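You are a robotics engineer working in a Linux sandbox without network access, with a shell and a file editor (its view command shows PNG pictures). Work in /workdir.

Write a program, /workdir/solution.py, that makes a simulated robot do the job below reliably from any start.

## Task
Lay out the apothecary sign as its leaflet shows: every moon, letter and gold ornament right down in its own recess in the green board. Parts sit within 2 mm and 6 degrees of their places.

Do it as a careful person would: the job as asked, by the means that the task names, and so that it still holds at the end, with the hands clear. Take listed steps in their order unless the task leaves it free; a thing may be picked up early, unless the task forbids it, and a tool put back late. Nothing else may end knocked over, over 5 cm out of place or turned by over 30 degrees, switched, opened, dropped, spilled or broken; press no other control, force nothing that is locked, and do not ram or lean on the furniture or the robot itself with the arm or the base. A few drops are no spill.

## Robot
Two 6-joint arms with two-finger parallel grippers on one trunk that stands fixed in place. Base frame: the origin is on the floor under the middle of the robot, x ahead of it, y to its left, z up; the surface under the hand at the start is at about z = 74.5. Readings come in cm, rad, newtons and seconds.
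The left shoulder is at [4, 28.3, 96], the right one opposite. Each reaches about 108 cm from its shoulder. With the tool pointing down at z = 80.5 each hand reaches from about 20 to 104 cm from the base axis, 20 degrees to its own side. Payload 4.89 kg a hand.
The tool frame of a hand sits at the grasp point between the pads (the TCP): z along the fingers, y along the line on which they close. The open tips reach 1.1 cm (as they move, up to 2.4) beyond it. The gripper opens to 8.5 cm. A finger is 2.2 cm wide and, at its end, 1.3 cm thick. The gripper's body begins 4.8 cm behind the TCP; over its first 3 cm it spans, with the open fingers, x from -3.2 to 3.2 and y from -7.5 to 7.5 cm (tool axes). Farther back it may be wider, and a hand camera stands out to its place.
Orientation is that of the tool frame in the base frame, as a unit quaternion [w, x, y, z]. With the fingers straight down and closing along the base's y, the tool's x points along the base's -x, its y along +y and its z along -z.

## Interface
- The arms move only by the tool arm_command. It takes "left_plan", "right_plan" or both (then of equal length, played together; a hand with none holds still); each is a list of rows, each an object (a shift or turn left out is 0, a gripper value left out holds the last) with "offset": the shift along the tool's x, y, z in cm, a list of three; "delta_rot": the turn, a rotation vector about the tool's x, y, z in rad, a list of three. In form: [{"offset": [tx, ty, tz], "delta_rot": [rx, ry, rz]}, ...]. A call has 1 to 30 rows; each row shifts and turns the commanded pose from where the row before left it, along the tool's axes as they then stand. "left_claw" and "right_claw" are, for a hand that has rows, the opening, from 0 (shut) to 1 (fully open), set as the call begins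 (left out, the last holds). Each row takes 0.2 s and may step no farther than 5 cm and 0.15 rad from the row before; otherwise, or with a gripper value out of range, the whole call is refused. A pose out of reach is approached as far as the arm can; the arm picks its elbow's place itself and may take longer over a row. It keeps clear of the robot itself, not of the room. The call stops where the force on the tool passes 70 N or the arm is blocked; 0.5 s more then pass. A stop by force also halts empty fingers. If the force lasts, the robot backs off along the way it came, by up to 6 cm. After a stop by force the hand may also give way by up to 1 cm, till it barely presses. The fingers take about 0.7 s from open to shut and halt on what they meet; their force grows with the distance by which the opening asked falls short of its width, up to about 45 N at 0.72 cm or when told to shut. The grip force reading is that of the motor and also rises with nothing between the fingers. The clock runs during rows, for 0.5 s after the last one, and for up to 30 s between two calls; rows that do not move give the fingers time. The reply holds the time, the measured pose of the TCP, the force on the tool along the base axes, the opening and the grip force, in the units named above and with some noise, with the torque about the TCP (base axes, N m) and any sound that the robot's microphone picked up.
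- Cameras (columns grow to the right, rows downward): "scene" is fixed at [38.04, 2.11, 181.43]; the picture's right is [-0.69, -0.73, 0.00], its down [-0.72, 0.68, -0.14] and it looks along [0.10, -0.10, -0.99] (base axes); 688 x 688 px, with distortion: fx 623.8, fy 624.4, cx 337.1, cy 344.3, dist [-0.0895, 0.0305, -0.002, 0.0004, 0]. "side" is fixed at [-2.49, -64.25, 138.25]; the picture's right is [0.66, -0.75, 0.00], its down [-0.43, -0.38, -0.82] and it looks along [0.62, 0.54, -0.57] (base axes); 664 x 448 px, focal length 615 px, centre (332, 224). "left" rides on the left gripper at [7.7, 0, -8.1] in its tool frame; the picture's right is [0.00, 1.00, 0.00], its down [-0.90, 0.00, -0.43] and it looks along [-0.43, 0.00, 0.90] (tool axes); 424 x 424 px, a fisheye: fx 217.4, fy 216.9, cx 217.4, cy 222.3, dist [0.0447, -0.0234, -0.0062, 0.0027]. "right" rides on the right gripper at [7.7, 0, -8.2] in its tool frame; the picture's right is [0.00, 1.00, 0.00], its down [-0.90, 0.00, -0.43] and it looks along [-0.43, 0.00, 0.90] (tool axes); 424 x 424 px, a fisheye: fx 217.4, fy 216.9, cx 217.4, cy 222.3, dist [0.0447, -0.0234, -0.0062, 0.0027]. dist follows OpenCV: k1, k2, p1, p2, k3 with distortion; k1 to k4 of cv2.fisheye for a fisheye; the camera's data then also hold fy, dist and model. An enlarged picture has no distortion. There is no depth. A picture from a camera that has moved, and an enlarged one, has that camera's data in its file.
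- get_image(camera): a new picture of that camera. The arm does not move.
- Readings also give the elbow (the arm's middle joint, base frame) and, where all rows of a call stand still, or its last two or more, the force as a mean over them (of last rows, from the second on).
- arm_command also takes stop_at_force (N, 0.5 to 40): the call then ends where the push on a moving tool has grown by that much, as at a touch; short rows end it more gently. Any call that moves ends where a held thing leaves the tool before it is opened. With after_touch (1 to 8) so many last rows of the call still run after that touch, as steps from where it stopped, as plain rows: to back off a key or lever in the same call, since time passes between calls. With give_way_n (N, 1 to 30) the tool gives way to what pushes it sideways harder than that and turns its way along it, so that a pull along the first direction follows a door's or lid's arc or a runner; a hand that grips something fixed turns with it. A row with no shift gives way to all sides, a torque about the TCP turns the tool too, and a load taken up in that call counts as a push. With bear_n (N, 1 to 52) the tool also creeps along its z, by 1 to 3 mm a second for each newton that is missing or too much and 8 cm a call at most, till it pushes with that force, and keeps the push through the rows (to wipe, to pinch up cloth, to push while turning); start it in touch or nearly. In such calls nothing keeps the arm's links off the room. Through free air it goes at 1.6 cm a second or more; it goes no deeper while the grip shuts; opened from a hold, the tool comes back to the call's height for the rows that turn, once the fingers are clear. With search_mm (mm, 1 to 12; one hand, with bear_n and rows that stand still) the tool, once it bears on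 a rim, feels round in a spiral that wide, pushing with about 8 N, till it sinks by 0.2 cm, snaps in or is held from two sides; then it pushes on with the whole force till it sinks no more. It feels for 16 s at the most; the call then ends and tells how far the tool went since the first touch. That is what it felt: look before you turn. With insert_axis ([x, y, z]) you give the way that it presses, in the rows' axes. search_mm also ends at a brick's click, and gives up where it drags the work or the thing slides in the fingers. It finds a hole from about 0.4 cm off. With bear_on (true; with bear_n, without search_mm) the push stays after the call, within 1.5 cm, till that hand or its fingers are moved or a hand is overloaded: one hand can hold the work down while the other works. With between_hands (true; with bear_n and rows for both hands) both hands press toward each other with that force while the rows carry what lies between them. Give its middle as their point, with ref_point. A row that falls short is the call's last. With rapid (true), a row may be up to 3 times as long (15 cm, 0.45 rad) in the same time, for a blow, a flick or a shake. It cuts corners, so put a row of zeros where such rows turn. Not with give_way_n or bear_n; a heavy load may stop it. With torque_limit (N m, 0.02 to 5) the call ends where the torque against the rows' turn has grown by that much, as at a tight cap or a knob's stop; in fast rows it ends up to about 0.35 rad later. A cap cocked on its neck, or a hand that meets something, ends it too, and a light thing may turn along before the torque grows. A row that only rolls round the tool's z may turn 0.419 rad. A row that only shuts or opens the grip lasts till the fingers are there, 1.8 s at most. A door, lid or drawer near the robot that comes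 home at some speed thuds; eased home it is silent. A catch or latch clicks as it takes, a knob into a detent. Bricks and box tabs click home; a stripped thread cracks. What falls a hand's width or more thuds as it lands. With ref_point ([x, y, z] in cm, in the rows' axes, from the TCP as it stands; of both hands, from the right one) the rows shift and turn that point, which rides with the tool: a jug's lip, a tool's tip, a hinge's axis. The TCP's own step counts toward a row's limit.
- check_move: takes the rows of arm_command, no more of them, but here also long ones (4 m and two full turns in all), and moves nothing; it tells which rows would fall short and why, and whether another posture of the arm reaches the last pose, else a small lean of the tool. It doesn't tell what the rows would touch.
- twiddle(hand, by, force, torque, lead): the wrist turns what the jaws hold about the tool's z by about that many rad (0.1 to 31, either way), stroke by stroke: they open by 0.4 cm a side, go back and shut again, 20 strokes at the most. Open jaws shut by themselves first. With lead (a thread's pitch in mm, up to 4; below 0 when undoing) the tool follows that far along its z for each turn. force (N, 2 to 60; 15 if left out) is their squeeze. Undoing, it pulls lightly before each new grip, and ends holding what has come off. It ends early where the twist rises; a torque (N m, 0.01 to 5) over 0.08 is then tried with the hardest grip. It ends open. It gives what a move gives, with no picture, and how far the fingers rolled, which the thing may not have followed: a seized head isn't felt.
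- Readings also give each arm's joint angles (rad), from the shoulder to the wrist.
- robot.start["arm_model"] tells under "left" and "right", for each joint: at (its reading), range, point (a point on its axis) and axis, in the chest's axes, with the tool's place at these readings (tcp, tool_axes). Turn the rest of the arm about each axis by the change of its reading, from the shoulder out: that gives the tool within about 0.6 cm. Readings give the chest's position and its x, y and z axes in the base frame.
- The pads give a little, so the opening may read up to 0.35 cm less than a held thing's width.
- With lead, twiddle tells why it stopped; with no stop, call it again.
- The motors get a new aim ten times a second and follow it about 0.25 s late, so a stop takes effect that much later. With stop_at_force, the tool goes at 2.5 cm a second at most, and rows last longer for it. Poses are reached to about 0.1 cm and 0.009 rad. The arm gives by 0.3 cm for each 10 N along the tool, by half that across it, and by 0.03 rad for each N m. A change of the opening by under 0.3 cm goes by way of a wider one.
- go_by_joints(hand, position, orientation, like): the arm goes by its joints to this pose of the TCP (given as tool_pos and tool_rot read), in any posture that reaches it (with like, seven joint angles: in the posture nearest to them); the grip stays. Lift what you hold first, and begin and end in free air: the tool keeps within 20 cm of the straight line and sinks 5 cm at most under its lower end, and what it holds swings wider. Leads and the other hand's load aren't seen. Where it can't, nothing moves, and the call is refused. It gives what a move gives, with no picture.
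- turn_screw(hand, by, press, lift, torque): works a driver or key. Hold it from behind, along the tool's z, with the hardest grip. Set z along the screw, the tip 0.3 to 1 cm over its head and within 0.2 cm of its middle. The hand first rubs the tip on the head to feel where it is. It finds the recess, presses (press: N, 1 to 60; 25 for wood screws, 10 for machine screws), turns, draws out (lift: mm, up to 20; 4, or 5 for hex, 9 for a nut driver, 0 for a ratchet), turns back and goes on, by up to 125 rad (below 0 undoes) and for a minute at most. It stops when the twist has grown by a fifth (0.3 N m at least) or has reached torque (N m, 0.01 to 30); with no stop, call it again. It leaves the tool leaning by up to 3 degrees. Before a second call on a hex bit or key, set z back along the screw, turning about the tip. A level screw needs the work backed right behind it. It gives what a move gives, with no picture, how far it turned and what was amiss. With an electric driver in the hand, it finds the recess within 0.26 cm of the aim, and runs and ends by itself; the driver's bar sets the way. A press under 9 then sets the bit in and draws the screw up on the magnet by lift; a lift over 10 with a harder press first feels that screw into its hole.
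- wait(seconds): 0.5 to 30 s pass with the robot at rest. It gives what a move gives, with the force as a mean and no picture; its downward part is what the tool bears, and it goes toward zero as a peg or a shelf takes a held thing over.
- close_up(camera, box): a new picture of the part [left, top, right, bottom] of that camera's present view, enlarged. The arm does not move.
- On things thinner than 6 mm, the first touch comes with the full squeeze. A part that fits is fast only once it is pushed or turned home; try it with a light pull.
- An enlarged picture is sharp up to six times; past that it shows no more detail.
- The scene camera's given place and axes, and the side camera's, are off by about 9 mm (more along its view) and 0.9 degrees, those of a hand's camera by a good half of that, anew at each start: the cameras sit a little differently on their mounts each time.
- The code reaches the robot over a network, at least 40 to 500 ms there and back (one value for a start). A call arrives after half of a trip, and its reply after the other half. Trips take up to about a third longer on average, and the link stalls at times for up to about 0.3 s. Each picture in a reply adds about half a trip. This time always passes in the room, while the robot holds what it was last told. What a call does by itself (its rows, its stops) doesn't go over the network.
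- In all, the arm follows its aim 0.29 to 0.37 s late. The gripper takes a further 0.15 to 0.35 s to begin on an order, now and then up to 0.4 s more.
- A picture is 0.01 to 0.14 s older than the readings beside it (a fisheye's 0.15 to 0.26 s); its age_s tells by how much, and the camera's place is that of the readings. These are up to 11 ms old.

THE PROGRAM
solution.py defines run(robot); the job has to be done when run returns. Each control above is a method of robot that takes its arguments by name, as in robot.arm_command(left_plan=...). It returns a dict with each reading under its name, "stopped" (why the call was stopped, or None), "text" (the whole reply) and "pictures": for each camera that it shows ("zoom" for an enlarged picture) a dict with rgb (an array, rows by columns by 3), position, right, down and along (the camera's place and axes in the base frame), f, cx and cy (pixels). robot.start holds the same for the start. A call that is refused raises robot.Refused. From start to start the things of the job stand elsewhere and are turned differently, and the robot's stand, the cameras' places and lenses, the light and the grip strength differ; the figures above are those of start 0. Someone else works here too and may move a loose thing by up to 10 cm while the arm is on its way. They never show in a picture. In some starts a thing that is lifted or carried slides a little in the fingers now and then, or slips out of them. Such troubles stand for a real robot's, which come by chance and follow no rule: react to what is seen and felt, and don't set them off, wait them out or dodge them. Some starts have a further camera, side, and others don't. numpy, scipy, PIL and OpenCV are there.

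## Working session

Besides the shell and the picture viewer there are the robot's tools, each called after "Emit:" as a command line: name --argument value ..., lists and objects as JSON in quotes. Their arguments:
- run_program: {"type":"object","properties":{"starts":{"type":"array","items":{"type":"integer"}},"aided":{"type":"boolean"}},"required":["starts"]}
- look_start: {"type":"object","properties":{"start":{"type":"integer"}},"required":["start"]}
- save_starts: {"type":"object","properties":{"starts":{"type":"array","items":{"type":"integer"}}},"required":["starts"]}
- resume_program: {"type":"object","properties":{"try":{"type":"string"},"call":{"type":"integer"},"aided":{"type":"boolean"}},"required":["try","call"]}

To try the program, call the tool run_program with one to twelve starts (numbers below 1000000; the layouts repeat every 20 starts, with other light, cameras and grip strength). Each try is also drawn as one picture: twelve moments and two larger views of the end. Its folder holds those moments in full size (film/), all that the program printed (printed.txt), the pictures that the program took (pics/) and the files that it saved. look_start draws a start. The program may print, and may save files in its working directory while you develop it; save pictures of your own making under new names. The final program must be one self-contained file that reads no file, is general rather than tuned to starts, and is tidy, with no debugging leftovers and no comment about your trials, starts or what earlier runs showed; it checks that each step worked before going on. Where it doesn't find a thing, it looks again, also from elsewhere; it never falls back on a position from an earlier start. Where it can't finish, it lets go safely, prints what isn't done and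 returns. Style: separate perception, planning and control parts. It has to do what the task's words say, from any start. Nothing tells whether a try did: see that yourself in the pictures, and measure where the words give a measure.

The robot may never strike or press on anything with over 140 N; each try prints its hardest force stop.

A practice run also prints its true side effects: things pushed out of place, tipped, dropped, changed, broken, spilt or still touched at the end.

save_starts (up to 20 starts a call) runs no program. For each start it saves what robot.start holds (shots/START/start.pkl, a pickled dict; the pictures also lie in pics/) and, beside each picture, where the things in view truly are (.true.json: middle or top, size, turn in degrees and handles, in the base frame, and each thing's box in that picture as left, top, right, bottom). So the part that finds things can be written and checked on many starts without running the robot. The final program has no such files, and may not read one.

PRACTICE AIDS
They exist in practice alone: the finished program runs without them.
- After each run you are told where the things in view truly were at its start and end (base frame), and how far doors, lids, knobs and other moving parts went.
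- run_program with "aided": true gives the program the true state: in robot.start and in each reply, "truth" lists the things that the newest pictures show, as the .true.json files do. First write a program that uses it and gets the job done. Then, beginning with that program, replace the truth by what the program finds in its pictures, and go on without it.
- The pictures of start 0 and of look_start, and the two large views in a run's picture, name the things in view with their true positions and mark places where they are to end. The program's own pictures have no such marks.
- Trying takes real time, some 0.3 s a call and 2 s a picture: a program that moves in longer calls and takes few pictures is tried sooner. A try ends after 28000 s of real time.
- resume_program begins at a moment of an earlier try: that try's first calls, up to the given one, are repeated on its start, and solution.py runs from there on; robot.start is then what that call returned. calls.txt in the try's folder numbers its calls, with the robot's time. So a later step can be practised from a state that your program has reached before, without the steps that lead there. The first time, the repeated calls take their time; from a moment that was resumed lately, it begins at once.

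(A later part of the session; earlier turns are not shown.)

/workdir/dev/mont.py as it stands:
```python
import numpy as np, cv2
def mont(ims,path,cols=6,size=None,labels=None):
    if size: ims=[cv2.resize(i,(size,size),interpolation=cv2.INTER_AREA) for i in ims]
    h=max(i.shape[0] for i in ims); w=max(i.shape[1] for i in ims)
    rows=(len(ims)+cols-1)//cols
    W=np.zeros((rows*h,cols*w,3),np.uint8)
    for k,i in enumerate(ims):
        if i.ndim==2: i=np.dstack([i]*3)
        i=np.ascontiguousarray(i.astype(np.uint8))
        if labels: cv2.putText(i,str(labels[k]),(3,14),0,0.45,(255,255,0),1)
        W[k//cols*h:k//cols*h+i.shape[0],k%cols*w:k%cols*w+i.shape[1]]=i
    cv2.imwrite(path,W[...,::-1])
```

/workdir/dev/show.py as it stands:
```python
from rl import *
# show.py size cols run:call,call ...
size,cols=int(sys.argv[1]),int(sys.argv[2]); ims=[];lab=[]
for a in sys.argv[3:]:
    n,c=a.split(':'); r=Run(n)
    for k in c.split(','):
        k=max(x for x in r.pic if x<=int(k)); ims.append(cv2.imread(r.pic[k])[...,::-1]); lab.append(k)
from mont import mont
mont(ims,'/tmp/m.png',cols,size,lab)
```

Emit:
run_program --starts '[5]' --aided true

```text
start 5: the program ran to its end; ended at 3025 s after 1301 calls; force stops 0; side effects: none; picture: runs/015_start5/film.png
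truly, at the start (base frame, cm): recessed sign board middle [66.6, -2.5, 75.2], turned -90.0 degrees; full moon middle [58.2, 35.3, 75.1], turned -13.0 degrees; gibbous moon middle [54.9, -36.6, 75.1], turned -77.0 degrees; half moon middle [60.6, -43.0, 75.1], turned -78.0 degrees; thick crescent moon middle [49.2, 19.0, 75.1], turned -2.0 degrees; crescent moon middle [58.8, -25.4, 75.1], turned 88.0 degrees; thin crescent moon middle [64.8, 28.8, 75.1], turned -67.0 degrees; sign letter a middle [70.5, 31.1, 75.1], turned -82.0 degrees; sign letter f middle [61.5, 21.5, 75.1], turned -73.0 degrees; sign letter a middle [47.9, -34.0, 75.1], turned 173.0 degrees; sign letter e middle [64.3, 34.5, 75.1], turned -178.0 degrees; sign letter r middle [53.4, 29.5, 75.1], turned 79.0 degrees; sign letter i middle [67.1, -35.5, 75.1], turned 108.0 degrees; sign letter e middle [69.9, -24.8, 75.1], turned -4.0 degrees; sign letter s middle [49.1, -26.8, 75.1], turned 169.0 degrees; gold scroll middle [74.1, -31.9, 75.2], turned -7.0 degrees
truly, at the end (base frame, cm): recessed sign board middle [66.6, -2.5, 75.2], turned -90.0 degrees; full moon middle [59.8, 10.4, 75.7], turned 60.0 degrees; gibbous moon middle [60.4, 5.7, 75.7], turned -89.0 degrees; half moon middle [60.6, 0.5, 75.7], turned -90.0 degrees; thick crescent moon middle [66.6, 19.2, 75.5], turned -136.0 degrees; crescent moon middle [60.4, -10.0, 75.7], turned -90.0 degrees; thin crescent moon middle [59.8, -15.0, 75.7], turned -90.0 degrees; sign letter a middle [66.1, 3.9, 75.7], turned -90.0 degrees; sign letter f middle [66.1, 7.2, 75.7], turned -90.0 degrees; sign letter a middle [70.9, -2.6, 75.7], turned -91.0 degrees; sign letter e middle [66.1, 0.5, 75.7], turned -90.0 degrees; sign letter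 r middle [66.1, -2.8, 75.7], turned -90.0 degrees; sign letter i middle [66.1, -5.7, 75.7], turned -90.0 degrees; sign letter e middle [66.1, -8.5, 75.7], turned -90.0 degrees; sign letter s middle [48.7, -15.2, 75.1], turned -166.0 degrees; gold scroll middle [72.2, 7.3, 75.8], turned -90.0 degrees
52.00 -48.00 74.49 y0.0 t0.0)
[1300]   SPOT False 14 right right gold scroll (74.00 -48.00 74.49 y0.0 t0.0) -> (74.00 -48.00 74.49 y0.0 t0.0)
Not done: the thick crescent is not in its recess.
Not done: the letter S is not in its recess.
Not done: the right gold scroll is not in its recess.
cpu 985
...................................................................................................
...................................................................................................
...................................................................................................
...................................................................................................
...................................................................................................
...................................................................................................
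...................................................................................................
...................................................................................................
...................................................................................................
...................................................................................................
...................................................................................................
...................................................................................................
...................................................................................................
...................................................................................................
...................................................................................................
...................................................................................................
...................................................................................................
...................................................................................................
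...................................................................................................
...................................................................................................
...................................................................................................
...................................................................................................
```

```bash
cd /workdir; grep -v -e '^\.\.\.' -e CAM -e 'lower 12' -e ' hold (' -e '  board (' runs/015_start5/printed.txt | cut -c1-200 | head -150
```

```text
[3] find_board (68.04 -1.75 77.24 y-89.4 t0.0) q0.77
[3] leaflet (88.00 -3.00 74.50 y-92.6 t0.0)
[16] mount [-7.7  -0.01  8.23] [0.01 0.09 0.  ]
[16] find_board (65.93 -2.27 76.45 y-90.0 t0.0) q0.82
[16] calib [0.32 0.19 1.01] [-0.09 -0.27 -0.12] (66.60 -2.40 75.67 y-90.0 t0.0) 0.037
[31] mount [-7.69 -0.01  8.15] [0.01 0.07 0.  ]
[31] find_board (66.42 -2.23 75.77 y-89.8 t0.0) q0.80
[31] calib [-0.11  0.11  0.32] [ 0.29 -0.38  0.34] (66.62 -2.43 75.51 y-90.3 t0.0) 0.03
[34] find_board (68.02 -1.79 77.10 y-89.4 t0.0) q0.72
[35] find_board (66.64 -2.39 75.70 y-90.3 t0.0) q0.78
[35] leaflet (85.33 -3.67 74.49 y-93.6 t0.0)
[43] SURVEY 17 [(' crest', 0.79)]
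[45] PLAN half moon (60.59 -42.87 74.49 y-78.6 t0.0) right g(0.00 -0.00 2.96 y90.0 t0.0) w2.20 o3.20 m0.90 s-0.39 
[51] DROP edge half moon [ 61.2 -19.1]
[59]   measure right half moon (61.02 -18.47 75.69 y-8.8 t4.2) d [-1.0 -0.2 1.0] l 0.92
[59]   SPOT True 5 right half moon (57.33 -19.30 74.49 y-13.0 t0.0) -> (61.02 -18.47 75.69 y-8.8 t4.2)
[59]   TRUTH [([61.0, -18.6, 76.4], -9.0, 5)] found (61.03 -18.42 76.34 y-8.8 t4.2)
[59]   NOT SEATED
[59] PLAN half moon (61.02 -18.47 75.69 y-8.8 t0.0) right g(0.00 -0.00 2.96 y-90.0 t0.0) w2.20 o3.20 m0.90 s-0.95 
[63]   GRIP z-aim 1.0 -> 0.2 w 2.19 [-0.3 0.1 0.1]
[63]   free_spot (54.42 -29.26 74.49 y-61.6 t0.0)
[69]   PUT DOWN
[71] PLAN half moon (54.32 -29.20 74.49 y-62.8 t0.0) right g(0.00 -0.00 2.96 y90.0 t0.0) w2.20 o3.20 m0.90 s-0.85 
[88]   measure right half moon (60.67 0.63 75.08 y-91.0 t1.6) d [-0.2 0.1 -0.1] l 0.91
[88]   seated
[90] PLAN gibbous moon (54.91 -36.52 74.49 y-77.2 t0.0) right g(-0.00 0.00 2.88 y90.0 t0.0) w3.30 o4.30 m0.74 s-0.58 
[96] DROP seated gibbous moon [61.   0.9]
[105]   measure left gibbous moon (61.54 1.79 76.14 y56.1 t23.5) d [-13.6 0.3 16.5] l 0.89 0.89
[105]   SPOT True 5 left gibbous moon (58.73 0.21 74.49 y41.9 t0.0) -> (61.54 1.79 76.14 y56.1 t23.5)
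[105]   TRUTH [([61.7, 1.9, 76.8], 56.0, 23)] found (61.67 2.01 76.74 y56.1 t23.5)
[105]   NOT SEATED
[105] PLAN gibbous moon (61.54 1.79 76.14 y56.1 t23.5) left g(0.45 0.00 2.73 y0.0 t0.0) w4.40 o5.55 m0.36 s-1.24 
[109]   free_spot (74.42 15.74 74.49 y-90.5 t0.0)
[115]   PUT DOWN
[117] PLAN gibbous moon (74.52 15.88 74.49 y-91.2 t0.0) left g(0.45 0.00 2.73 y0.0 t0.0) w4.40 o5.40 m0.36 s-1.24 
[134]   measure left gibbous moon (60.41 5.84 75.01 y-89.0 t0.9) d [0.2 0.8 -0.8] l 0.91
[134]   seated
[136] PLAN full moon (58.13 35.48 74.49 y1.4 t0.0) left g(-0.00 0.00 2.73 y30.0 t0.0) w4.40 o5.40 m0.64 s-0.59 
[142] DROP loose full moon [70. 22.]
[150]   measure left full moon (70.00 22.11 75.95 y-6.8 t0.7) d [-1.3 -1.1 3.6] l 0.84
[150]   SPOT True 5 left full moon (66.76 22.31 74.49 y-169.4 t0.0) -> (70.00 22.11 75.95 y-6.8 t0.7)
[150]   TRUTH [([70.0, 22.0, 76.6], 177.0, 0)] found (70.01 22.12 76.60 y-6.8 t0.7)
[150] PLAN full moon (70.00 22.11 75.95 y-6.8 t0.0) left g(-0.00 0.00 2.73 y-110.0 t0.0) w4.40 o5.40 m0.62 s-0.85 
[154]   free_spot (74.42 16.74 74.49 y-118.3 t0.0)
[161]   PUT DOWN
[163] PLAN full moon (74.34 16.71 74.49 y3.5 t0.0) left g(-0.00 0.00 2.73 y-90.0 t0.0) w4.40 o5.40 m0.62 s-0.89 
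[180]   measure left full moon (59.85 10.51 75.02 y1.2 t0.2) d [-0.3 -0.2 -0.7] l 0.89
[180]   seated
[182] PLAN thin crescent (64.70 28.96 74.49 y-66.9 t0.0) left g(-0.11 0.00 2.99 y90.0 t0.0) w0.98 o1.98 m0.72 s-0.72 
[188] DROP edge thin crescent [ 60.  -21.5]
[193]   SPOT True 5 right thin crescent (58.94 -19.69 74.49 y-70.1 t0.0) -> (60.86 -23.64 74.49 y110.0 t0.0)
[193]   TRUTH [([60.9, -23.7, 75.1], 111.0, 180)] found (60.86 -23.64 75.14 y110.0 t0.0)
[196]   touch -0.5 [-0.2 -0.1 2.8]
[197]   wipe (63.36 -23.77 78.17 y8.7 t0.1) [-1.1 -0.2 4.3]
[198] DRAG thin crescent (60.86 -23.64 74.49 y110.0 t0.0) -> (63.36 -23.64 74.49 y110.0 t0.0)
[202]   SPOT True 5 left thin crescent (63.36 -23.64 74.49 y110.0 t0.0) -> (62.03 -23.55 74.49 y110.2 t0.0)
[202] PLAN thin crescent (62.03 -23.55 74.49 y110.2 t0.0) left g(-0.11 0.00 2.99 y-90.0 t0.0) w0.98 o1.80 m0.72 s-1.50 
[220]   measure left thin crescent (59.73 -14.99 75.08 y-89.9 t1.9) d [-0.7 0.1 -0.1] l 0.89
[220]   seated
[223] PLAN crescent (58.91 -25.70 74.49 y64.7 t0.0) right g(-0.14 0.00 2.99 y90.0 t0.0) w1.33 o2.33 m0.76 s-0.61 
[230] DROP recess crescent [67.3  7.2]
[240]   measure left crescent (67.21 7.37 75.56 y172.1 t1.2) d [-0.1 0.0 -0.3] l 0.89
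[240]   TRUTH [([67.2, 7.2, 76.3], 172.0, 0)] found (67.22 7.36 76.21 y172.1 t1.2)
[240]   NOT SEATED
[240] PLAN crescent (67.21 7.37 75.59 y172.1 t0.0) right g(-0.13 0.31 2.99 y-94.0 t0.0) w1.33 o2.33 m0.72 s-1.19 
[258]   measure right crescent (60.34 -9.90 74.99 y-90.4 t1.3) d [-0.4 -0.1 -1.0] l 0.78
[258]   seated
[261] PLAN thick crescent (49.20 19.07 74.49 y-1.8 t0.0) left g(-0.10 0.00 2.98 y90.0 t0.0) w1.72 o2.72 m0.83 s-0.49 
[268] DROP loose thick crescent [68.  22.1]
[272]   SPOT False 5 left thick crescent (69.81 21.39 74.49 y8.9 t0.0) -> (69.81 21.39 74.49 y8.9 t0.0)
[278]   MEASURE FAILED left thick crescent (60.75 6.79 75.59 y-108.1 t0.0) d [0.0 0.0 0.0] l 0.46 0.46
[282]   MEASURE FAILED left thick crescent (59.88 9.07 74.49 y96.7 t0.0) d [0.0 0.0 0.0] l 0.51 0.52
[282]   SPOT False 14 left thick crescent (69.81 21.39 74.49 y8.9 t0.0) -> (69.81 21.39 74.49 y8.9 t0.0)
[282]   TRUTH [([66.5, 21.4, 75.5], -120.0, 90)] found False
[284] find_board (66.64 -2.38 75.71 y-90.3 t0.0) q0.77
[284] leaflet (85.33 -3.67 74.49 y-93.6 t0.0)
[292] SURVEY 11 [(' crest', 0.79)]
[298]   MEASURE FAILED left thick crescent (61.39 10.80 74.49 y-173.9 t0.0) d [0.0 0.0 0.0] l 0.53 0.53
[302]   MEASURE FAILED left thick crescent (58.84 10.30 74.49 y18.2 t0.0) d [0.0 0.0 0.0] l 0.49 0.49
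[302]   SPOT False 14 left thick crescent (52.00 0.00 74.49 y0.0 t0.0) -> (52.00 0.00 74.49 y0.0 t0.0)
[308]   MEASURE FAILED left thick crescent (59.71 9.44 74.49 y93.2 t0.0) d [0.0 0.0 0.0] l 0.51 0.51
[312]   MEASURE FAILED left thick crescent (87.30 14.92 75.59 y-11.5 t0.0) d [0.0 0.0 0.0] l 0.10 0.22
[312]   SPOT False 14 left thick crescent (74.00 0.00 74.49 y0.0 t0.0) -> (74.00 0.00 74.49 y0.0 t0.0)
[318]   MEASURE FAILED left thick crescent (58.76 10.51 74.49 y-9.0 t0.0) d [0.0 0.0 0.0] l 0.51 0.51
[322]   MEASURE FAILED left thick crescent (66.70 21.63 74.49 y-32.7 t0.0) d [0.0 0.0 0.0] l 0.23
[322]   SPOT False 14 left thick crescent (52.00 24.00 74.49 y0.0 t0.0) -> (52.00 24.00 74.49 y0.0 t0.0)
[328]   MEASURE FAILED left thick crescent (59.15 9.96 75.59 y48.5 t0.0) d [0.0 0.0 0.0] l 0.52 0.52
[328]   SPOT False 14 left thick crescent (74.00 24.00 74.49 y0.0 t0.0) -> (74.00 24.00 74.49 y0.0 t0.0)
[334]   MEASURE FAILED left thick crescent (65.31 47.69 74.49 y-82.1 t0.0) d [0.0 0.0 0.0] l -0.67
[338]   MEASURE FAILED left thick crescent (57.54 41.05 75.59 y89.6 t0.0) d [0.0 0.0 0.0] l 0.04 0.05
[338]   SPOT False 14 left thick crescent (52.00 48.00 74.49 y0.0 t0.0) -> (52.00 48.00 74.49 y0.0 t0.0)
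[344]   MEASURE FAILED left thick crescent (80.24 48.25 75.59 y-81.3 t0.0) d [0.0 0.0 0.0] l -0.41
[348]   MEASURE FAILED left thick crescent (83.33 40.94 74.49 y89.5 t0.0) d [0.0 0.0 0.0] l 0.13 0.14
[348]   SPOT False 14 left thick crescent (74.00 48.00 74.49 y0.0 t0.0) -> (74.00 48.00 74.49 y0.0 t0.0)
[355]   MEASURE FAILED right thick crescent (46.87 -36.70 75.59 y180.0 t0.0) d [0.0 0.0 0.0] l -0.02 0.04
[359]   MEASURE FAILED right thick crescent (47.22 -10.41 75.59 y-0.6 t0.0) d [0.0 0.0 0.0] l 0.00 0.07
[359]   SPOT False 14 right thick crescent (52.00 -24.00 74.49 y0.0 t0.0) -> (52.00 -24.00 74.49 y0.0 t0.0)
[362]   SPOT False 14 right thick crescent (74.00 -24.00 74.49 y0.0 t0.0) -> (74.00 -24.00 74.49 y0.0 t0.0)
[368]   MEASURE FAILED right thick crescent (46.92 -37.92 75.59 y-179.2 t0.0) d [0.0 0.0 0.0] l -0.29 0.04
[368]   SPOT False 14 right thick crescent (52.00 -48.00 74.49 y0.0 t0.0) -> (52.00 -48.00 74.49 y0.0 t0.0)
[370]   SPOT False 14 right thick crescent (74.00 -48.00 74.49 y0.0 t0.0) -> (74.00 -48.00 74.49 y0.0 t0.0)
[372] PLAN letter S (49.09 -26.71 74.49 y168.6 t0.0) right g(0.01 0.02 2.88 y156.0 t0.0) w3.25 o4.25 m0.75 s-0.50 
[378] DROP edge letter S [52.4 -8.7]
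[386]   measure right letter S (52.32 -8.55 75.25 y106.5 t30.2) d [7.2 4.2 -3.4] l 0.84
[386]   SPOT True 5 right letter S (52.84 -11.94 74.49 y88.6 t0.0) -> (52.32 -8.55 75.25 y106.5 t30.2)
[386]   TRUTH [([52.0, -8.8, 75.8], 107.0, 30)] found (52.01 -8.66 75.81 y106.5 t30.2)
[386]   NOT SEATED
[386] PLAN letter S (52.32 -8.55 75.25 y106.5 t30.2) right g(-0.16 -0.26 3.14 y48.0 t0.0) w3.00 o3.71 m-0.75 s-2.50 
[390]   free_spot (50.42 -24.26 74.49 y-90.3 t0.0)
[392]   STOP stopped in row 14 (right hand): the held thing left the tool;  w 2.07 (50.74 -15.59 80.50 y68.6 t17.4)
[396]   LOST
[396]   PUT DOWN
[398]   SPOT False 5 right letter S (51.65 -9.80 74.49 y22.2 t0.0) -> (51.65 -9.80 74.49 y22.2 t0.0)
[404]   MEASURE FAILED right letter S (48.00 -14.03 74.49 y-131.9 t0.0) d [0.0 0.0 0.0] l 0.27 0.27
[404]   SPOT False 14 right letter S (51.65 -9.80 74.49 y22.2 t0.0) -> (51.65 -9.80 74.49 y22.2 t0.0)
[406] find_board (66.63 -2.38 75.71 y-90.3 t0.0) q0.77
[406] leaflet (85.33 -3.67 74.49 y-93.6 t0.0)
[414] SURVEY 10 [(' crest', 0.79)]
[420]   MEASURE FAILED left letter S (48.00 -14.01 74.49 y-134.3 t0.0) d [0.0 0.0 0.0] l 0.13 0.13
[420]   SPOT False 14 left letter S (52.00 0.00 74.49 y0.0 t0.0) -> (52.00 0.00 74.49 y0.0 t0.0)
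[422]   SPOT False 14 left letter S (74.00 0.00 74.49 y0.0 t0.0) -> (74.00 0.00 74.49 y0.0 t0.0)
[424]   SPOT False 14 left letter S (52.00 24.00 74.49 y0.0 t0.0) -> (52.00 24.00 74.49 y0.0 t0.0)
[426]   SPOT False 14 left letter S (74.00 24.00 74.49 y0.0 t0.0) -> (74.00 24.00 74.49 y0.0 t0.0)
[428]   SPOT False 14 left letter S (52.00 48.00 74.49 y0.0 t0.0) -> (52.00 48.00 74.49 y0.0 t0.0)
[430]   SPOT False 14 left letter S (74.00 48.00 74.49 y0.0 t0.0) -> (74.00 48.00 74.49 y0.0 t0.0)
[433]   SPOT False 14 right letter S (52.00 -24.00 74.49 y0.0 t0.0) -> (52.00 -24.00 74.49 y0.0 t0.0)
[439]   MEASURE FAILED right letter S (88.72 -11.21 74.49 y13.7 t0.0) d [0.0 0.0 0.0] l -0.30
[439]   SPOT False 14 right letter S (74.00 -24.00 74.49 y0.0 t0.0) -> (74.00 -24.00 74.49 y0.0 t0.0)
[441]   SPOT False 14 right letter S (52.00 -48.00 74.49 y0.0 t0.0) -> (52.00 -48.00 74.49 y0.0 t0.0)
[443]   SPOT False 14 right letter S (74.00 -48.00 74.49 y0.0 t0.0) -> (74.00 -48.00 74.49 y0.0 t0.0)
[446] PLAN letter A (70.52 31.23 74.49 y-81.8 t0.0) left g(0.18 -1.02 2.92 y70.0 t0.0) w2.80 o3.80 m0.69 s-0.75 
[452]   STOP stopped in row 1 (left hand): the held thing left the tool; th w 1.89 (69.46 30.94 80.27 y-11.9 t0.2)
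[456]   LOST
[458] PLAN letter A (70.57 31.25 74.49 y-82.0 t0.0) left g(-0.18 -1.02 2.92 y110.0 t0.0) w2.80 o3.80 m0.70 s-0.96 
[475]   measure left letter A (66.08 4.04 75.12 y-89.9 t0.5) d [-0.0 -0.3 0.3] l 0.88
[475]   seated
[478] PLAN letter E (69.88 -24.66 74.49 y-4.4 t0.0) right g(-0.15 0.00 2.88 y0.0 t0.0) w3.30 o4.30 m0.89 s-0.62 
[484] DROP seated letter E [ 61.2 -17.9]
[492]   measure right letter E (61.21 -18.01 75.77 y-120.1 t4.3) d [-0.4 -0.7 1.8] l 0.91
[492]   SPOT True 5 right letter E (61.35 -20.75 74.49 y-131.2 t0.0) -> (61.21 -18.01 75.77 y-120.1 t4.3)
[492]   TRUTH [([61.2, -18.1, 76.4], -120.0, 4)] found (61.17 -17.99 76.42 y-120.1 t4.3)
[492]   NOT SEATED
[492] PLAN letter E (61.21 -18.01 75.77 y-120.1 t0.0) right g(0.45 0.00 2.88 y180.0 t0.0) w3.30 o4.15 m0.75 s-1.09 
[496]   free_spot (61.42 -25.26 74.49 y-89.9 t0.0)
[502]   PUT DOWN
[504] PLAN letter E (61.44 -25.23 74.49 y-90.1 t0.0) right g(-0.15 0.00 2.88 y180.0 t0.0) w3.30 o4.30 m0.89 s-0.84 
[521]   measure right letter E (66.04 -8.38 75.15 y-90.3 t0.8) d [-0.4 -0.3 0.6] l 0.90
[521]   seated
[523] PLAN letter I (67.11 -35.43 74.49 y107.7 t0.0) right g(-0.15 0.00 2.88 y180.0 t0.0) w3.30 o4.30 m0.88 s-0.68 
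[529] DROP edge letter I [75.3 -9.4]
```

View /workdir/runs/015_start5/film.png

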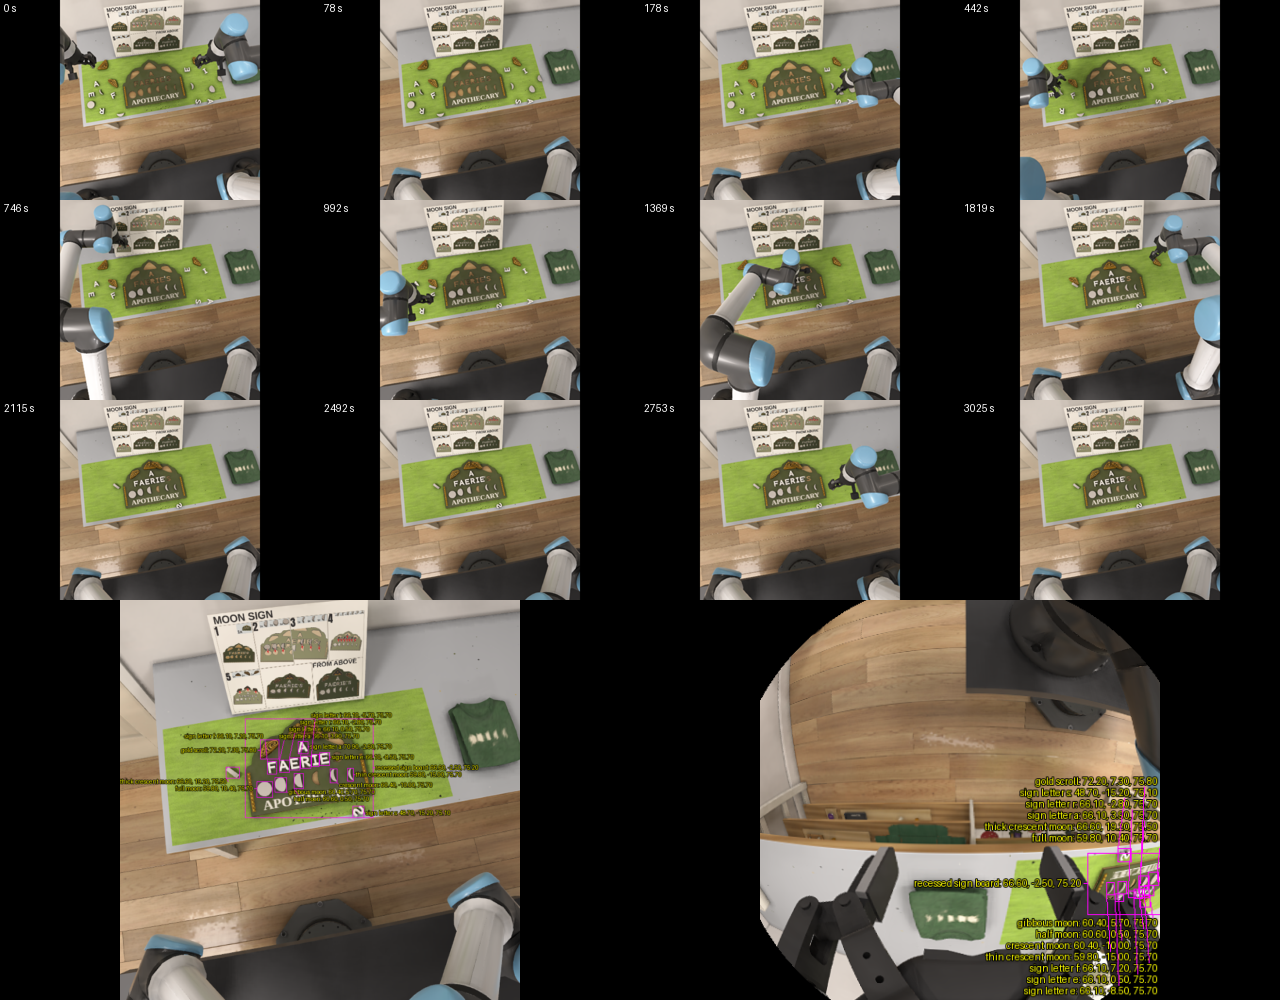

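```bash
cd /workdir && grep -v -e '^\.\.\.' -e CAM -e 'lower 12' -e ' hold (' -e '  board (' -e 'SPOT False 14' runs/015_start5/printed.txt | cut -c1-170 | awk -F'[][]' '$2>=529' | grep -v -e 'FAILED.*thick' -e 'FAILED.*letter S' | head -120; ls runs/015_start5/film
```

```text
[529] DROP edge letter I [75.3 -9.4]
[537]   measure right letter I (75.53 -9.31 75.61 y47.0 t0.8) d [0.1 0.2 0.2] l 0.91
[537]   SPOT True 5 right letter I (76.73 -6.90 74.49 y-132.1 t0.0) -> (75.53 -9.31 75.61 y47.0 t0.8)
[537]   TRUTH [([75.5, -9.5, 76.3], -133.0, 0)] found (75.52 -9.32 76.26 y47.0 t0.8)
[537]   NOT SEATED
[537] PLAN letter I (75.53 -9.31 75.59 y47.0 t0.0) right g(0.15 0.00 2.88 y0.0 t0.0) w3.30 o4.30 m0.88 s-1.06 
[554]   measure right letter I (66.08 -5.54 75.17 y89.5 t0.5) d [0.2 0.0 0.8] l 0.90
[554]   seated
[557] PLAN letter R (53.35 29.68 74.49 y78.8 t0.0) left g(0.00 0.00 2.88 y0.0 t0.0) w3.30 o4.30 m0.76 s-0.64 
[564] DROP seated letter R [60.6  5.5]
[572]   measure left letter R (60.59 5.68 76.31 y-107.5 t0.7) d [-11.2 2.8 18.2] l 0.85 0.86
[572]   TRUTH [([60.6, 5.6, 77.0], -108.0, 0)] found (60.60 5.68 76.96 y-107.5 t0.7)
[572]   NOT SEATED
[572] PLAN letter R (60.59 5.68 76.31 y-107.5 t0.0) right g(0.00 0.00 2.88 y180.0 t0.0) w3.30 o4.30 m0.76 s-1.12 
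[577]   free_spot (54.42 20.74 74.49 y-90.3 t0.0)
[583]   PUT DOWN
[586] PLAN letter R (54.30 20.73 74.49 y-90.4 t0.0) left g(0.00 0.00 2.88 y180.0 t0.0) w3.30 o4.30 m0.76 s-1.06 
[603]   measure left letter R (66.03 -2.71 75.11 y-90.4 t0.6) d [0.1 -0.4 0.2] l 0.92
[603]   seated
[605] PLAN letter E (64.28 34.63 74.49 y-177.8 t0.0) left g(-0.75 0.00 2.88 y180.0 t0.0) w3.30 o4.30 m0.79 s-1.42 
[612] DROP edge letter E [51.5 16.4]
[616]   SPOT True 5 left letter E (49.53 13.92 74.49 y132.6 t0.0) -> (51.48 16.46 74.49 y132.7 t0.0)
[616]   TRUTH [([51.5, 16.3, 75.1], 133.0, 0)] found (51.48 16.46 75.14 y132.7 t0.0)
[616] PLAN letter E (51.48 16.46 74.49 y132.7 t0.0) left g(-0.60 0.00 2.88 y0.0 t0.0) w3.30 o4.30 m0.82 s-1.80 
[633]   measure left letter E (66.11 0.60 75.10 y-90.3 t0.2) d [0.1 -0.5 0.1] l 0.93
[633]   seated
[635] PLAN letter F (61.49 21.56 74.49 y-73.2 t0.0) left g(-0.90 0.00 2.88 y0.0 t0.0) w3.30 o4.30 m0.51 s-0.92 
[641] DROP seated letter F [59.8  5.3]
[649]   measure left letter F (59.67 5.08 76.43 y-8.6 t0.6) d [-8.6 4.1 19.4] l 0.84 0.84
[649]   SPOT True 5 left letter F (58.94 5.77 74.49 y-9.3 t0.0) -> (59.67 5.08 76.43 y-8.6 t0.6)
[649]   TRUTH [([59.7, 4.9, 77.0], -8.0, 0)] found (59.67 5.08 77.08 y-8.6 t0.6)
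[649]   NOT SEATED
[649] PLAN letter F (59.67 5.08 76.43 y-8.6 t0.0) left g(-0.90 0.00 2.88 y0.0 t0.0) w3.30 o4.30 m0.51 s-1.45 
[653]   free_spot (58.42 20.74 74.49 y-90.0 t0.0)
[659]   PUT DOWN
[661] PLAN letter F (58.38 20.65 74.49 y-89.5 t0.0) left g(-0.90 0.00 2.88 y180.0 t0.0) w3.30 o4.30 m0.51 s-1.27 
[678]   measure left letter F (66.04 7.33 75.07 y-89.7 t0.7) d [-0.2 0.4 -0.2] l 0.93
[678]   seated
[681] PLAN letter A (47.91 -33.92 74.49 y172.9 t0.0) right g(-0.33 -0.60 2.92 y110.0 t0.0) w2.79 o3.79 m0.17 s-1.30 
[687] DROP edge letter A [77.6 -5.9]
[695]   measure right letter A (77.00 -5.74 75.63 y-113.7 t1.5) d [-0.1 0.1 0.4] l 0.89
[695]   SPOT True 5 right letter A (77.59 -7.99 74.49 y-111.2 t0.0) -> (77.00 -5.74 75.63 y-113.7 t1.5)
[695]   TRUTH [([77.0, -5.9, 76.3], -114.0, 0)] found (76.98 -5.75 76.28 y-113.7 t1.5)
[695]   NOT SEATED
[695] PLAN letter A (77.00 -5.74 75.59 y-113.7 t0.0) right g(0.34 -0.60 2.92 y70.0 t0.0) w2.80 o3.80 m0.16 s-1.86 
[712]   measure right letter A (70.95 -2.40 75.10 y-90.5 t1.2) d [-0.2 0.2 0.1] l 0.88
[712]   seated
[715] PLAN gold crest (81.20 25.21 74.49 y135.5 t0.0) left g(0.01 0.10 2.90 y176.0 t0.0) w4.80 o5.80 m-0.15 s-3.06 
[721] DROP loose gold crest [69.  21.1]
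[725]   SPOT False 5 left gold crest (68.30 20.57 74.49 y-76.5 t0.0) -> (68.30 20.57 74.49 y-76.5 t0.0)
[727]   TRUTH [] found False
[729] find_board (66.63 -2.40 75.73 y-90.3 t0.0) q0.79
[729] leaflet (85.33 -3.67 74.49 y-93.6 t0.0)
[737] SURVEY 2 [(' crest', 0.75)]
[743]   measure left gold crest (68.95 21.42 75.89 y-84.4 t1.0) d [-0.4 2.7 3.0] l 0.69
[743]   SPOT True 5 left gold crest (69.72 21.62 74.49 y-84.6 t0.0) -> (68.95 21.42 75.89 y-84.4 t1.0)
[743] PLAN gold crest (68.95 21.42 75.89 y-84.4 t0.0) left g(0.01 0.10 2.90 y-4.0 t0.0) w4.80 o5.80 m-0.15 s-3.25 
[747]   free_spot (63.42 22.74 74.49 y-90.3 t0.0)
[753]   PUT DOWN
[755] PLAN gold crest (63.76 22.54 74.49 y-97.8 t0.0) left g(0.01 0.10 2.90 y-4.0 t0.0) w4.80 o5.80 m-0.15 s-3.21 
[759]   TOUCH 4 [0.3 -0.1] short 7.1 [0.4 0.2 1.4]
[760]   PICK FAILED w 5.79
[763]   touch -0.1 [0.8 -0.6 3.1]
[764]   wipe (66.17 22.57 78.36 y-101.6 t0.2) [-0.6 0.5 2.3]
[765] DRAG gold crest (63.76 22.54 74.49 y-97.8 t0.0) -> (66.26 22.54 74.49 y-97.8 t0.0)
[768] PLAN gold crest (66.14 22.58 74.49 y-97.8 t0.0) left g(0.01 0.10 2.90 y-4.0 t0.0) w4.80 o5.80 m-0.15 s-3.73 
[772]   TOUCH 4 [1.8 -0.1] short 5.4 [0.1 0.3 1.4]
[773]   PICK FAILED w 5.82
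[775] PLAN gold crest (66.07 22.56 74.49 y-97.9 t0.0) left g(-1.05 0.05 2.67 y-178.0 t0.0) w4.78 o5.27 m-0.12 s-6.58 ASIDE
[779]   free_spot (62.42 23.74 74.49 y-90.3 t0.0)
[785]   PUT DOWN
[787] PLAN gold crest (62.47 23.77 74.49 y-90.1 t0.0) left g(0.01 0.10 2.90 y176.0 t0.0) w4.80 o5.80 m-0.15 s-4.03 
[800]   GRIP z-aim 0.7 -> -0.4 w 5.16 [0.2 -0.1 0.1]
[804]   measure left gold crest (76.19 -2.39 75.18 y-90.2 t0.8) d [0.2 0.3 0.9] l 0.85
[807]   touch -0.2 [-1.4 0.6 3.0]
[808]   seated
[811] PLAN left gold scroll (74.07 -31.82 74.49 y-7.4 t0.0) right g(-0.06 0.63 2.86 y34.0 t0.0) w3.43 o4.43 m0.78 s-0.83 
[818]   STOP stopped in row 10 (right hand): the held thing left the tool;  w 2.54 (72.66 -12.59 80.20 y83.5 t0.3)
[822]   LOST
[824]   SPOT True 5 right left gold scroll (73.76 -20.99 74.49 y49.6 t0.0) -> (73.25 -24.11 74.49 y24.5 t0.0)
[824] PLAN left gold scroll (73.25 -24.11 74.49 y24.5 t0.0) right g(-0.20 0.53 2.86 y-144.0 t0.0) w3.43 o4.43 m0.78 s-1.24 
[842]   measure right left gold scroll (72.10 7.40 75.19 y-90.1 t3.2) d [0.7 0.3 1.0] l 0.78
[845]   touch 0.2 [-0.9 -0.7 3.8]
[846]   seated
[849] PLAN right gold scroll (70.32 20.39 74.49 y-99.0 t0.0) left g(0.09 0.67 2.85 y146.0 t0.0) w3.52 o4.52 m0.66 s-0.99 
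[854]   TOUCH 4 [0.4 0.5] short 2.3 [-0.0 -0.2 0.1]
[855]   PICK FAILED w 4.51
[857] PLAN right gold scroll (70.39 20.35 74.49 y-99.2 t0.0) left g(0.09 0.67 2.85 y-34.0 t0.0) w3.52 o4.52 m0.66 s-1.38 
[862]   STOP stopped in row 4 (left hand): the held thing left the tool; th w 2.7 (71.08 20.19 80.32 y-133.1 t0.1)
[866]   LOST
[868] PLAN right gold scroll (70.23 20.28 74.49 y-93.5 t0.0) left g(0.09 0.67 2.85 y146.0 t0.0) w3.52 o4.52 m0.66 s-1.79 
[874]   STOP stopped in row 14 (left hand): the held thing left the tool; t w 2.69 (75.66 -7.85 80.39 y55.4 t0.4)
[878]   LOST
[884]   MEASURE FAILED left right gold scroll (76.56 -0.96 74.49 y167.4 t0.0) d [0.0 0.0 0.0] l 0.28 0.29
[884]   SPOT False 5 left right gold scroll (73.66 0.18 74.49 y-90.5 t0.0) -> (73.66 0.18 74.49 y-90.5 t0.0)
[890]   MEASURE FAILED left right gold scroll (75.56 -6.81 74.49 y-96.5 t0.0) d [0.0 0.0 0.0] l 0.28 0.28
[894]   MEASURE FAILED left right gold scroll (76.34 -0.62 74.49 y166.0 t0.0) d [0.0 0.0 0.0] l 0.29 0.30
[896] find_board (66.64 -2.41 75.74 y-90.3 t0.0) q0.77
[896] leaflet (85.33 -3.67 74.49 y-93.6 t0.0)
[904] SURVEY 0 []
[912]   MEASURE FAILED left right gold scroll (75.54 -6.92 74.49 y-98.2 t0.0) d [0.0 0.0 0.0] l 0.29 0.29
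[916]   MEASURE FAILED left right gold scroll (76.32 -0.76 74.49 y166.0 t0.0) d [0.0 0.0 0.0] l 0.30 0.31
[935] find_board (66.64 -2.41 75.73 y-90.3 t0.0) q0.77
[935] leaflet (85.33 -3.67 74.49 y-93.6 t0.0)
[936] review (66.61 -2.44 75.59 y-90.3 t0.0) ['thick crescent', 'letter S', 'letter A', 'right gold scroll'] 0.95/1.1 0.97/0.8 0.97/0.7 0.94/1.1 0.95/0.2 0.94/0.5 0.94/0.
[937] find_board (66.64 -2.41 75.74 y-90.3 t0.0) q0.75
[937] leaflet (85.33 -3.67 74.49 y-93.6 t0.0)
[945] SURVEY 0 []
[1032] find_board (66.64 -2.41 75.73 y-90.3 t0.0) q0.75
[1032] leaflet (85.33 -3.67 74.49 y-93.6 t0.0)
[1040] SURVEY 0 []
[1067] find_board (66.63 -2.41 75.74 y-90.4 t0.0) q0.75
[1067] leaflet (85.33 -3.67 74.49 y-93.6 t0.0)
[1075] SURVEY 0 []
[1083]   measure left letter A (70.89 -2.46 75.09 y-90.5 t0.5) d [-0.0 1.1 6.0] l 0.88
[1083]   SPOT True 14 left letter A (74.00 0.00 74.49 y0.0 t0.0) -> (70.89 -2.46 75.09 y-90.5 t0.5)
[1090]   measure right letter A (70.89 -2.45 75.09 y-90.7 t0.5) d [2.3 1.1 -5.0] l 0.89
[1090]   seated
[1092] find_board (66.63 -2.41 75.74 y-90.3 t0.0) q0.77
[1092] leaflet (85.33 -3.67 74.49 y-93.6 t0.0)
00_0s.png
01_78s.png
02_178s.png
03_442s.png
04_746s.png
05_992s.png
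06_1369s.png
07_1819s.png
08_2115s.png
09_2492s.png
10_2753s.png
11_3025s.png
```

```bash
cd /workdir && python3 dev/show.py 420 4 015:272,322,404,880,884,936,193,392 && grep -E '^\[(87[0-9]|88[0-9]|93[5-7])\]' runs/015_start5/printed.txt | cut -c1-260
```

```text
Traceback (most recent call last):
  File "/workdir/dev/show.py", line 5, in <module>
    n,c=a.split(':'); r=Run(n)
                        ~~~^^^
  File "/workdir/dev/rl.py", line 8, in __init__
    calls=[int(l.split()[0]) for l in open(s.dir+'/calls.txt') if 'close_up' in l or 'get_image' in l]
                                      ~~~~^^^^^^^^^^^^^^^^^^^^
FileNotFoundError: [Errno 2] No such file or directory: 'runs/015/calls.txt'
```

View /tmp/m.png

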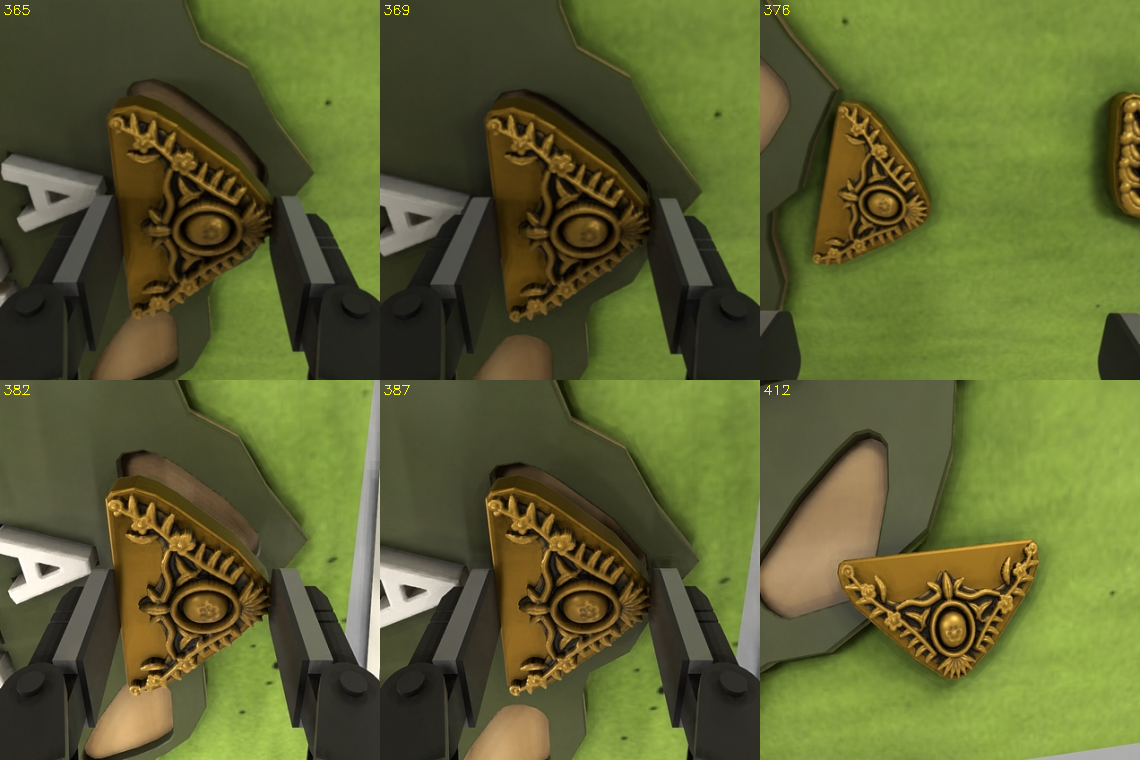

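```bash
cd /workdir && cat dev/rl.py; python3 dev/show.py 420 4 015_start5:272,322,404,880,884,936,193,392 && grep -E '^\[(87[0-9]|88[0-9]|93[5-7])\]' runs/015_start5/printed.txt | cut -c1-260
```

```text
# run log access: pictures by call number
from t5 import *
import re,sol
np.set_printoptions(suppress=True,precision=2,linewidth=200)
class Run:
    def __init__(s,name):
        s.dir='runs/'+name
        calls=[int(l.split()[0]) for l in open(s.dir+'/calls.txt') if 'close_up' in l or 'get_image' in l]
        pics=sorted([f for f in glob.glob(s.dir+'/pics/*.png') if '/000_' not in f],key=lambda f:int(f.split('/')[-1].split('_')[0]))
        s.pic=dict(zip(calls,pics)); s.lines=[l.rstrip() for l in open(s.dir+'/printed.txt') if l.startswith('[')]
    def view(s,n,err=np.eye(4)): return View(load(s.pic[n]),err)
def P(t):
    m=re.search(r'\((\S+) (\S+) (\S+) y(\S+) t(\S+)\)',t); x,y,z,a,_=map(float,m.groups()); return level(x,y,z,np.radians(a))
def pp(T): return '(%.2f %.2f %.2f y%.1f t%.1f)'%(*T[:3,3],np.degrees(yaw_of(T)),np.degrees(tilt_of(T)))
BY={s.name:s for s in SHAPES}

def cams(run):
    out={}
    for l in run.lines:
        m=re.match(r'\[\d+\] CAM (\w+) (\[\[.*?\]\]) (\[\[.*\]\])',l)
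        if m: out[m.group(1)]=np.array(eval(m.group(2)))
    return out
def measures(run,key=''):
    C=cams(run)
    for l in run.lines:
        m=re.match(r'\[(\d+)\]   measure (left|right) (.*?) \(',l)
        if m and key in l:
            n=int(m.group(1)); yield n,BY[m.group(3)],P(l),[run.view(k,C[m.group(2)]) for k in (n-2,n)]
[874]   STOP stopped in row 14 (left hand): the held thing left the tool; t w 2.69 (75.66 -7.85 80.39 y55.4 t0.4)
[878]   LOST
[884]   MEASURE FAILED left right gold scroll (76.56 -0.96 74.49 y167.4 t0.0) d [0.0 0.0 0.0] l 0.28 0.29
[884]   SPOT False 5 left right gold scroll (73.66 0.18 74.49 y-90.5 t0.0) -> (73.66 0.18 74.49 y-90.5 t0.0)
[935] find_board (66.64 -2.41 75.73 y-90.3 t0.0) q0.77
[935] leaflet (85.33 -3.67 74.49 y-93.6 t0.0)
[936] review (66.61 -2.44 75.59 y-90.3 t0.0) ['thick crescent', 'letter S', 'letter A', 'right gold scroll'] 0.95/1.1 0.97/0.8 0.97/0.7 0.94/1.1 0.95/0.2 0.94/0.5 0.94/0.6 0.92/0.1 0.95/0.6 0.95/0.5 0.94/0.4 0.94/0.7 0.72/1.2 0.88/1.1
[937] find_board (66.64 -2.41 75.74 y-90.3 t0.0) q0.75
[937] leaflet (85.33 -3.67 74.49 y-93.6 t0.0)
```

View /tmp/m.png

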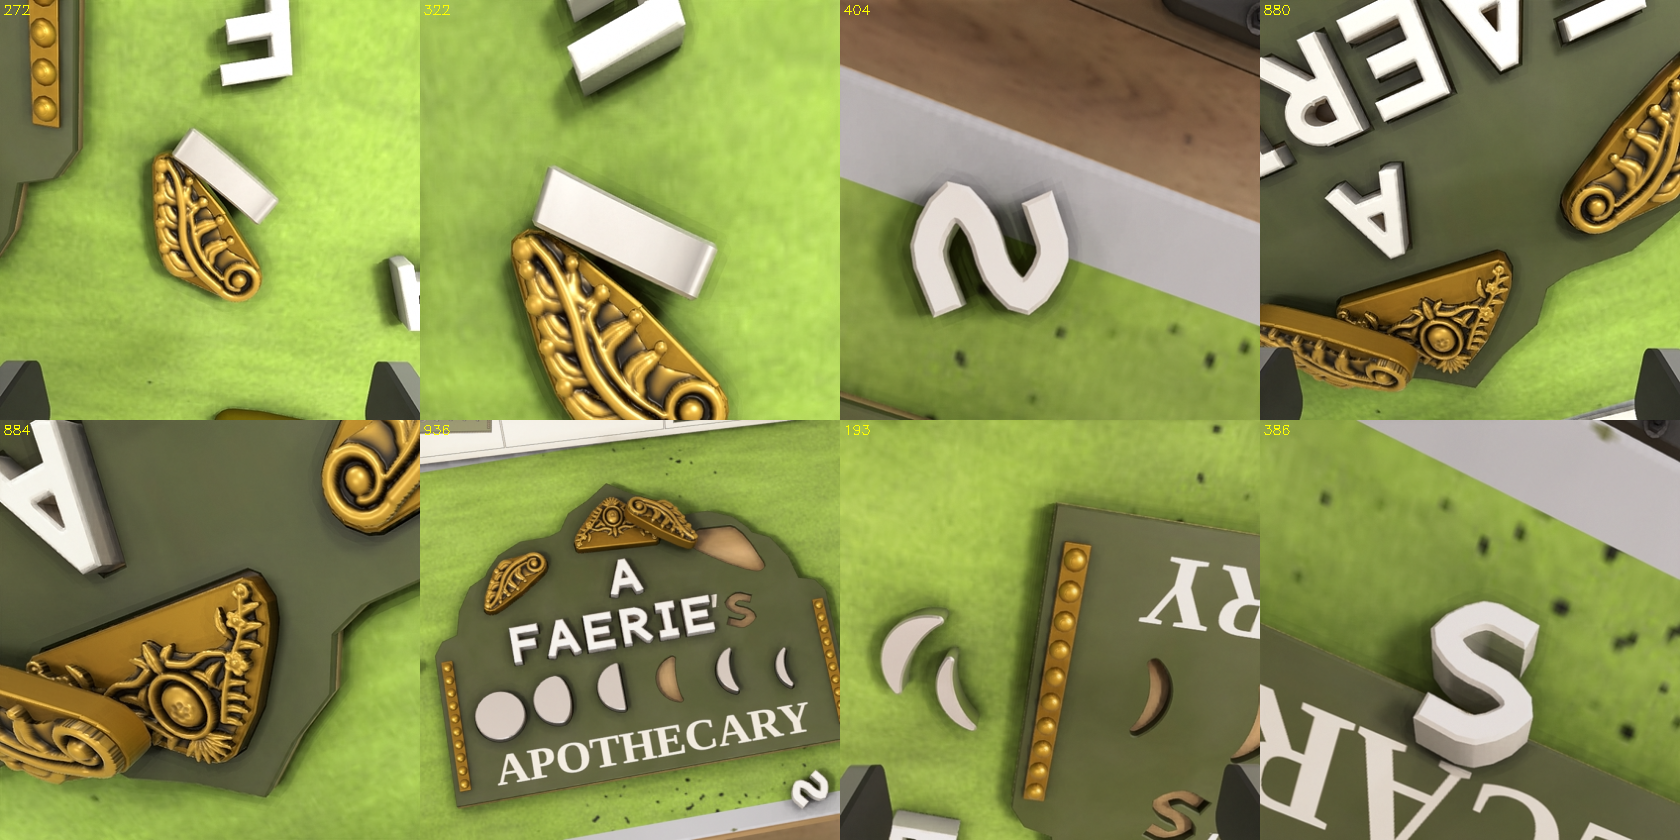

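```bash
cd /workdir && python3 dev/show.py 560 3 015_start5:402,404,372,182,202,220
```

```text
(no output)
```

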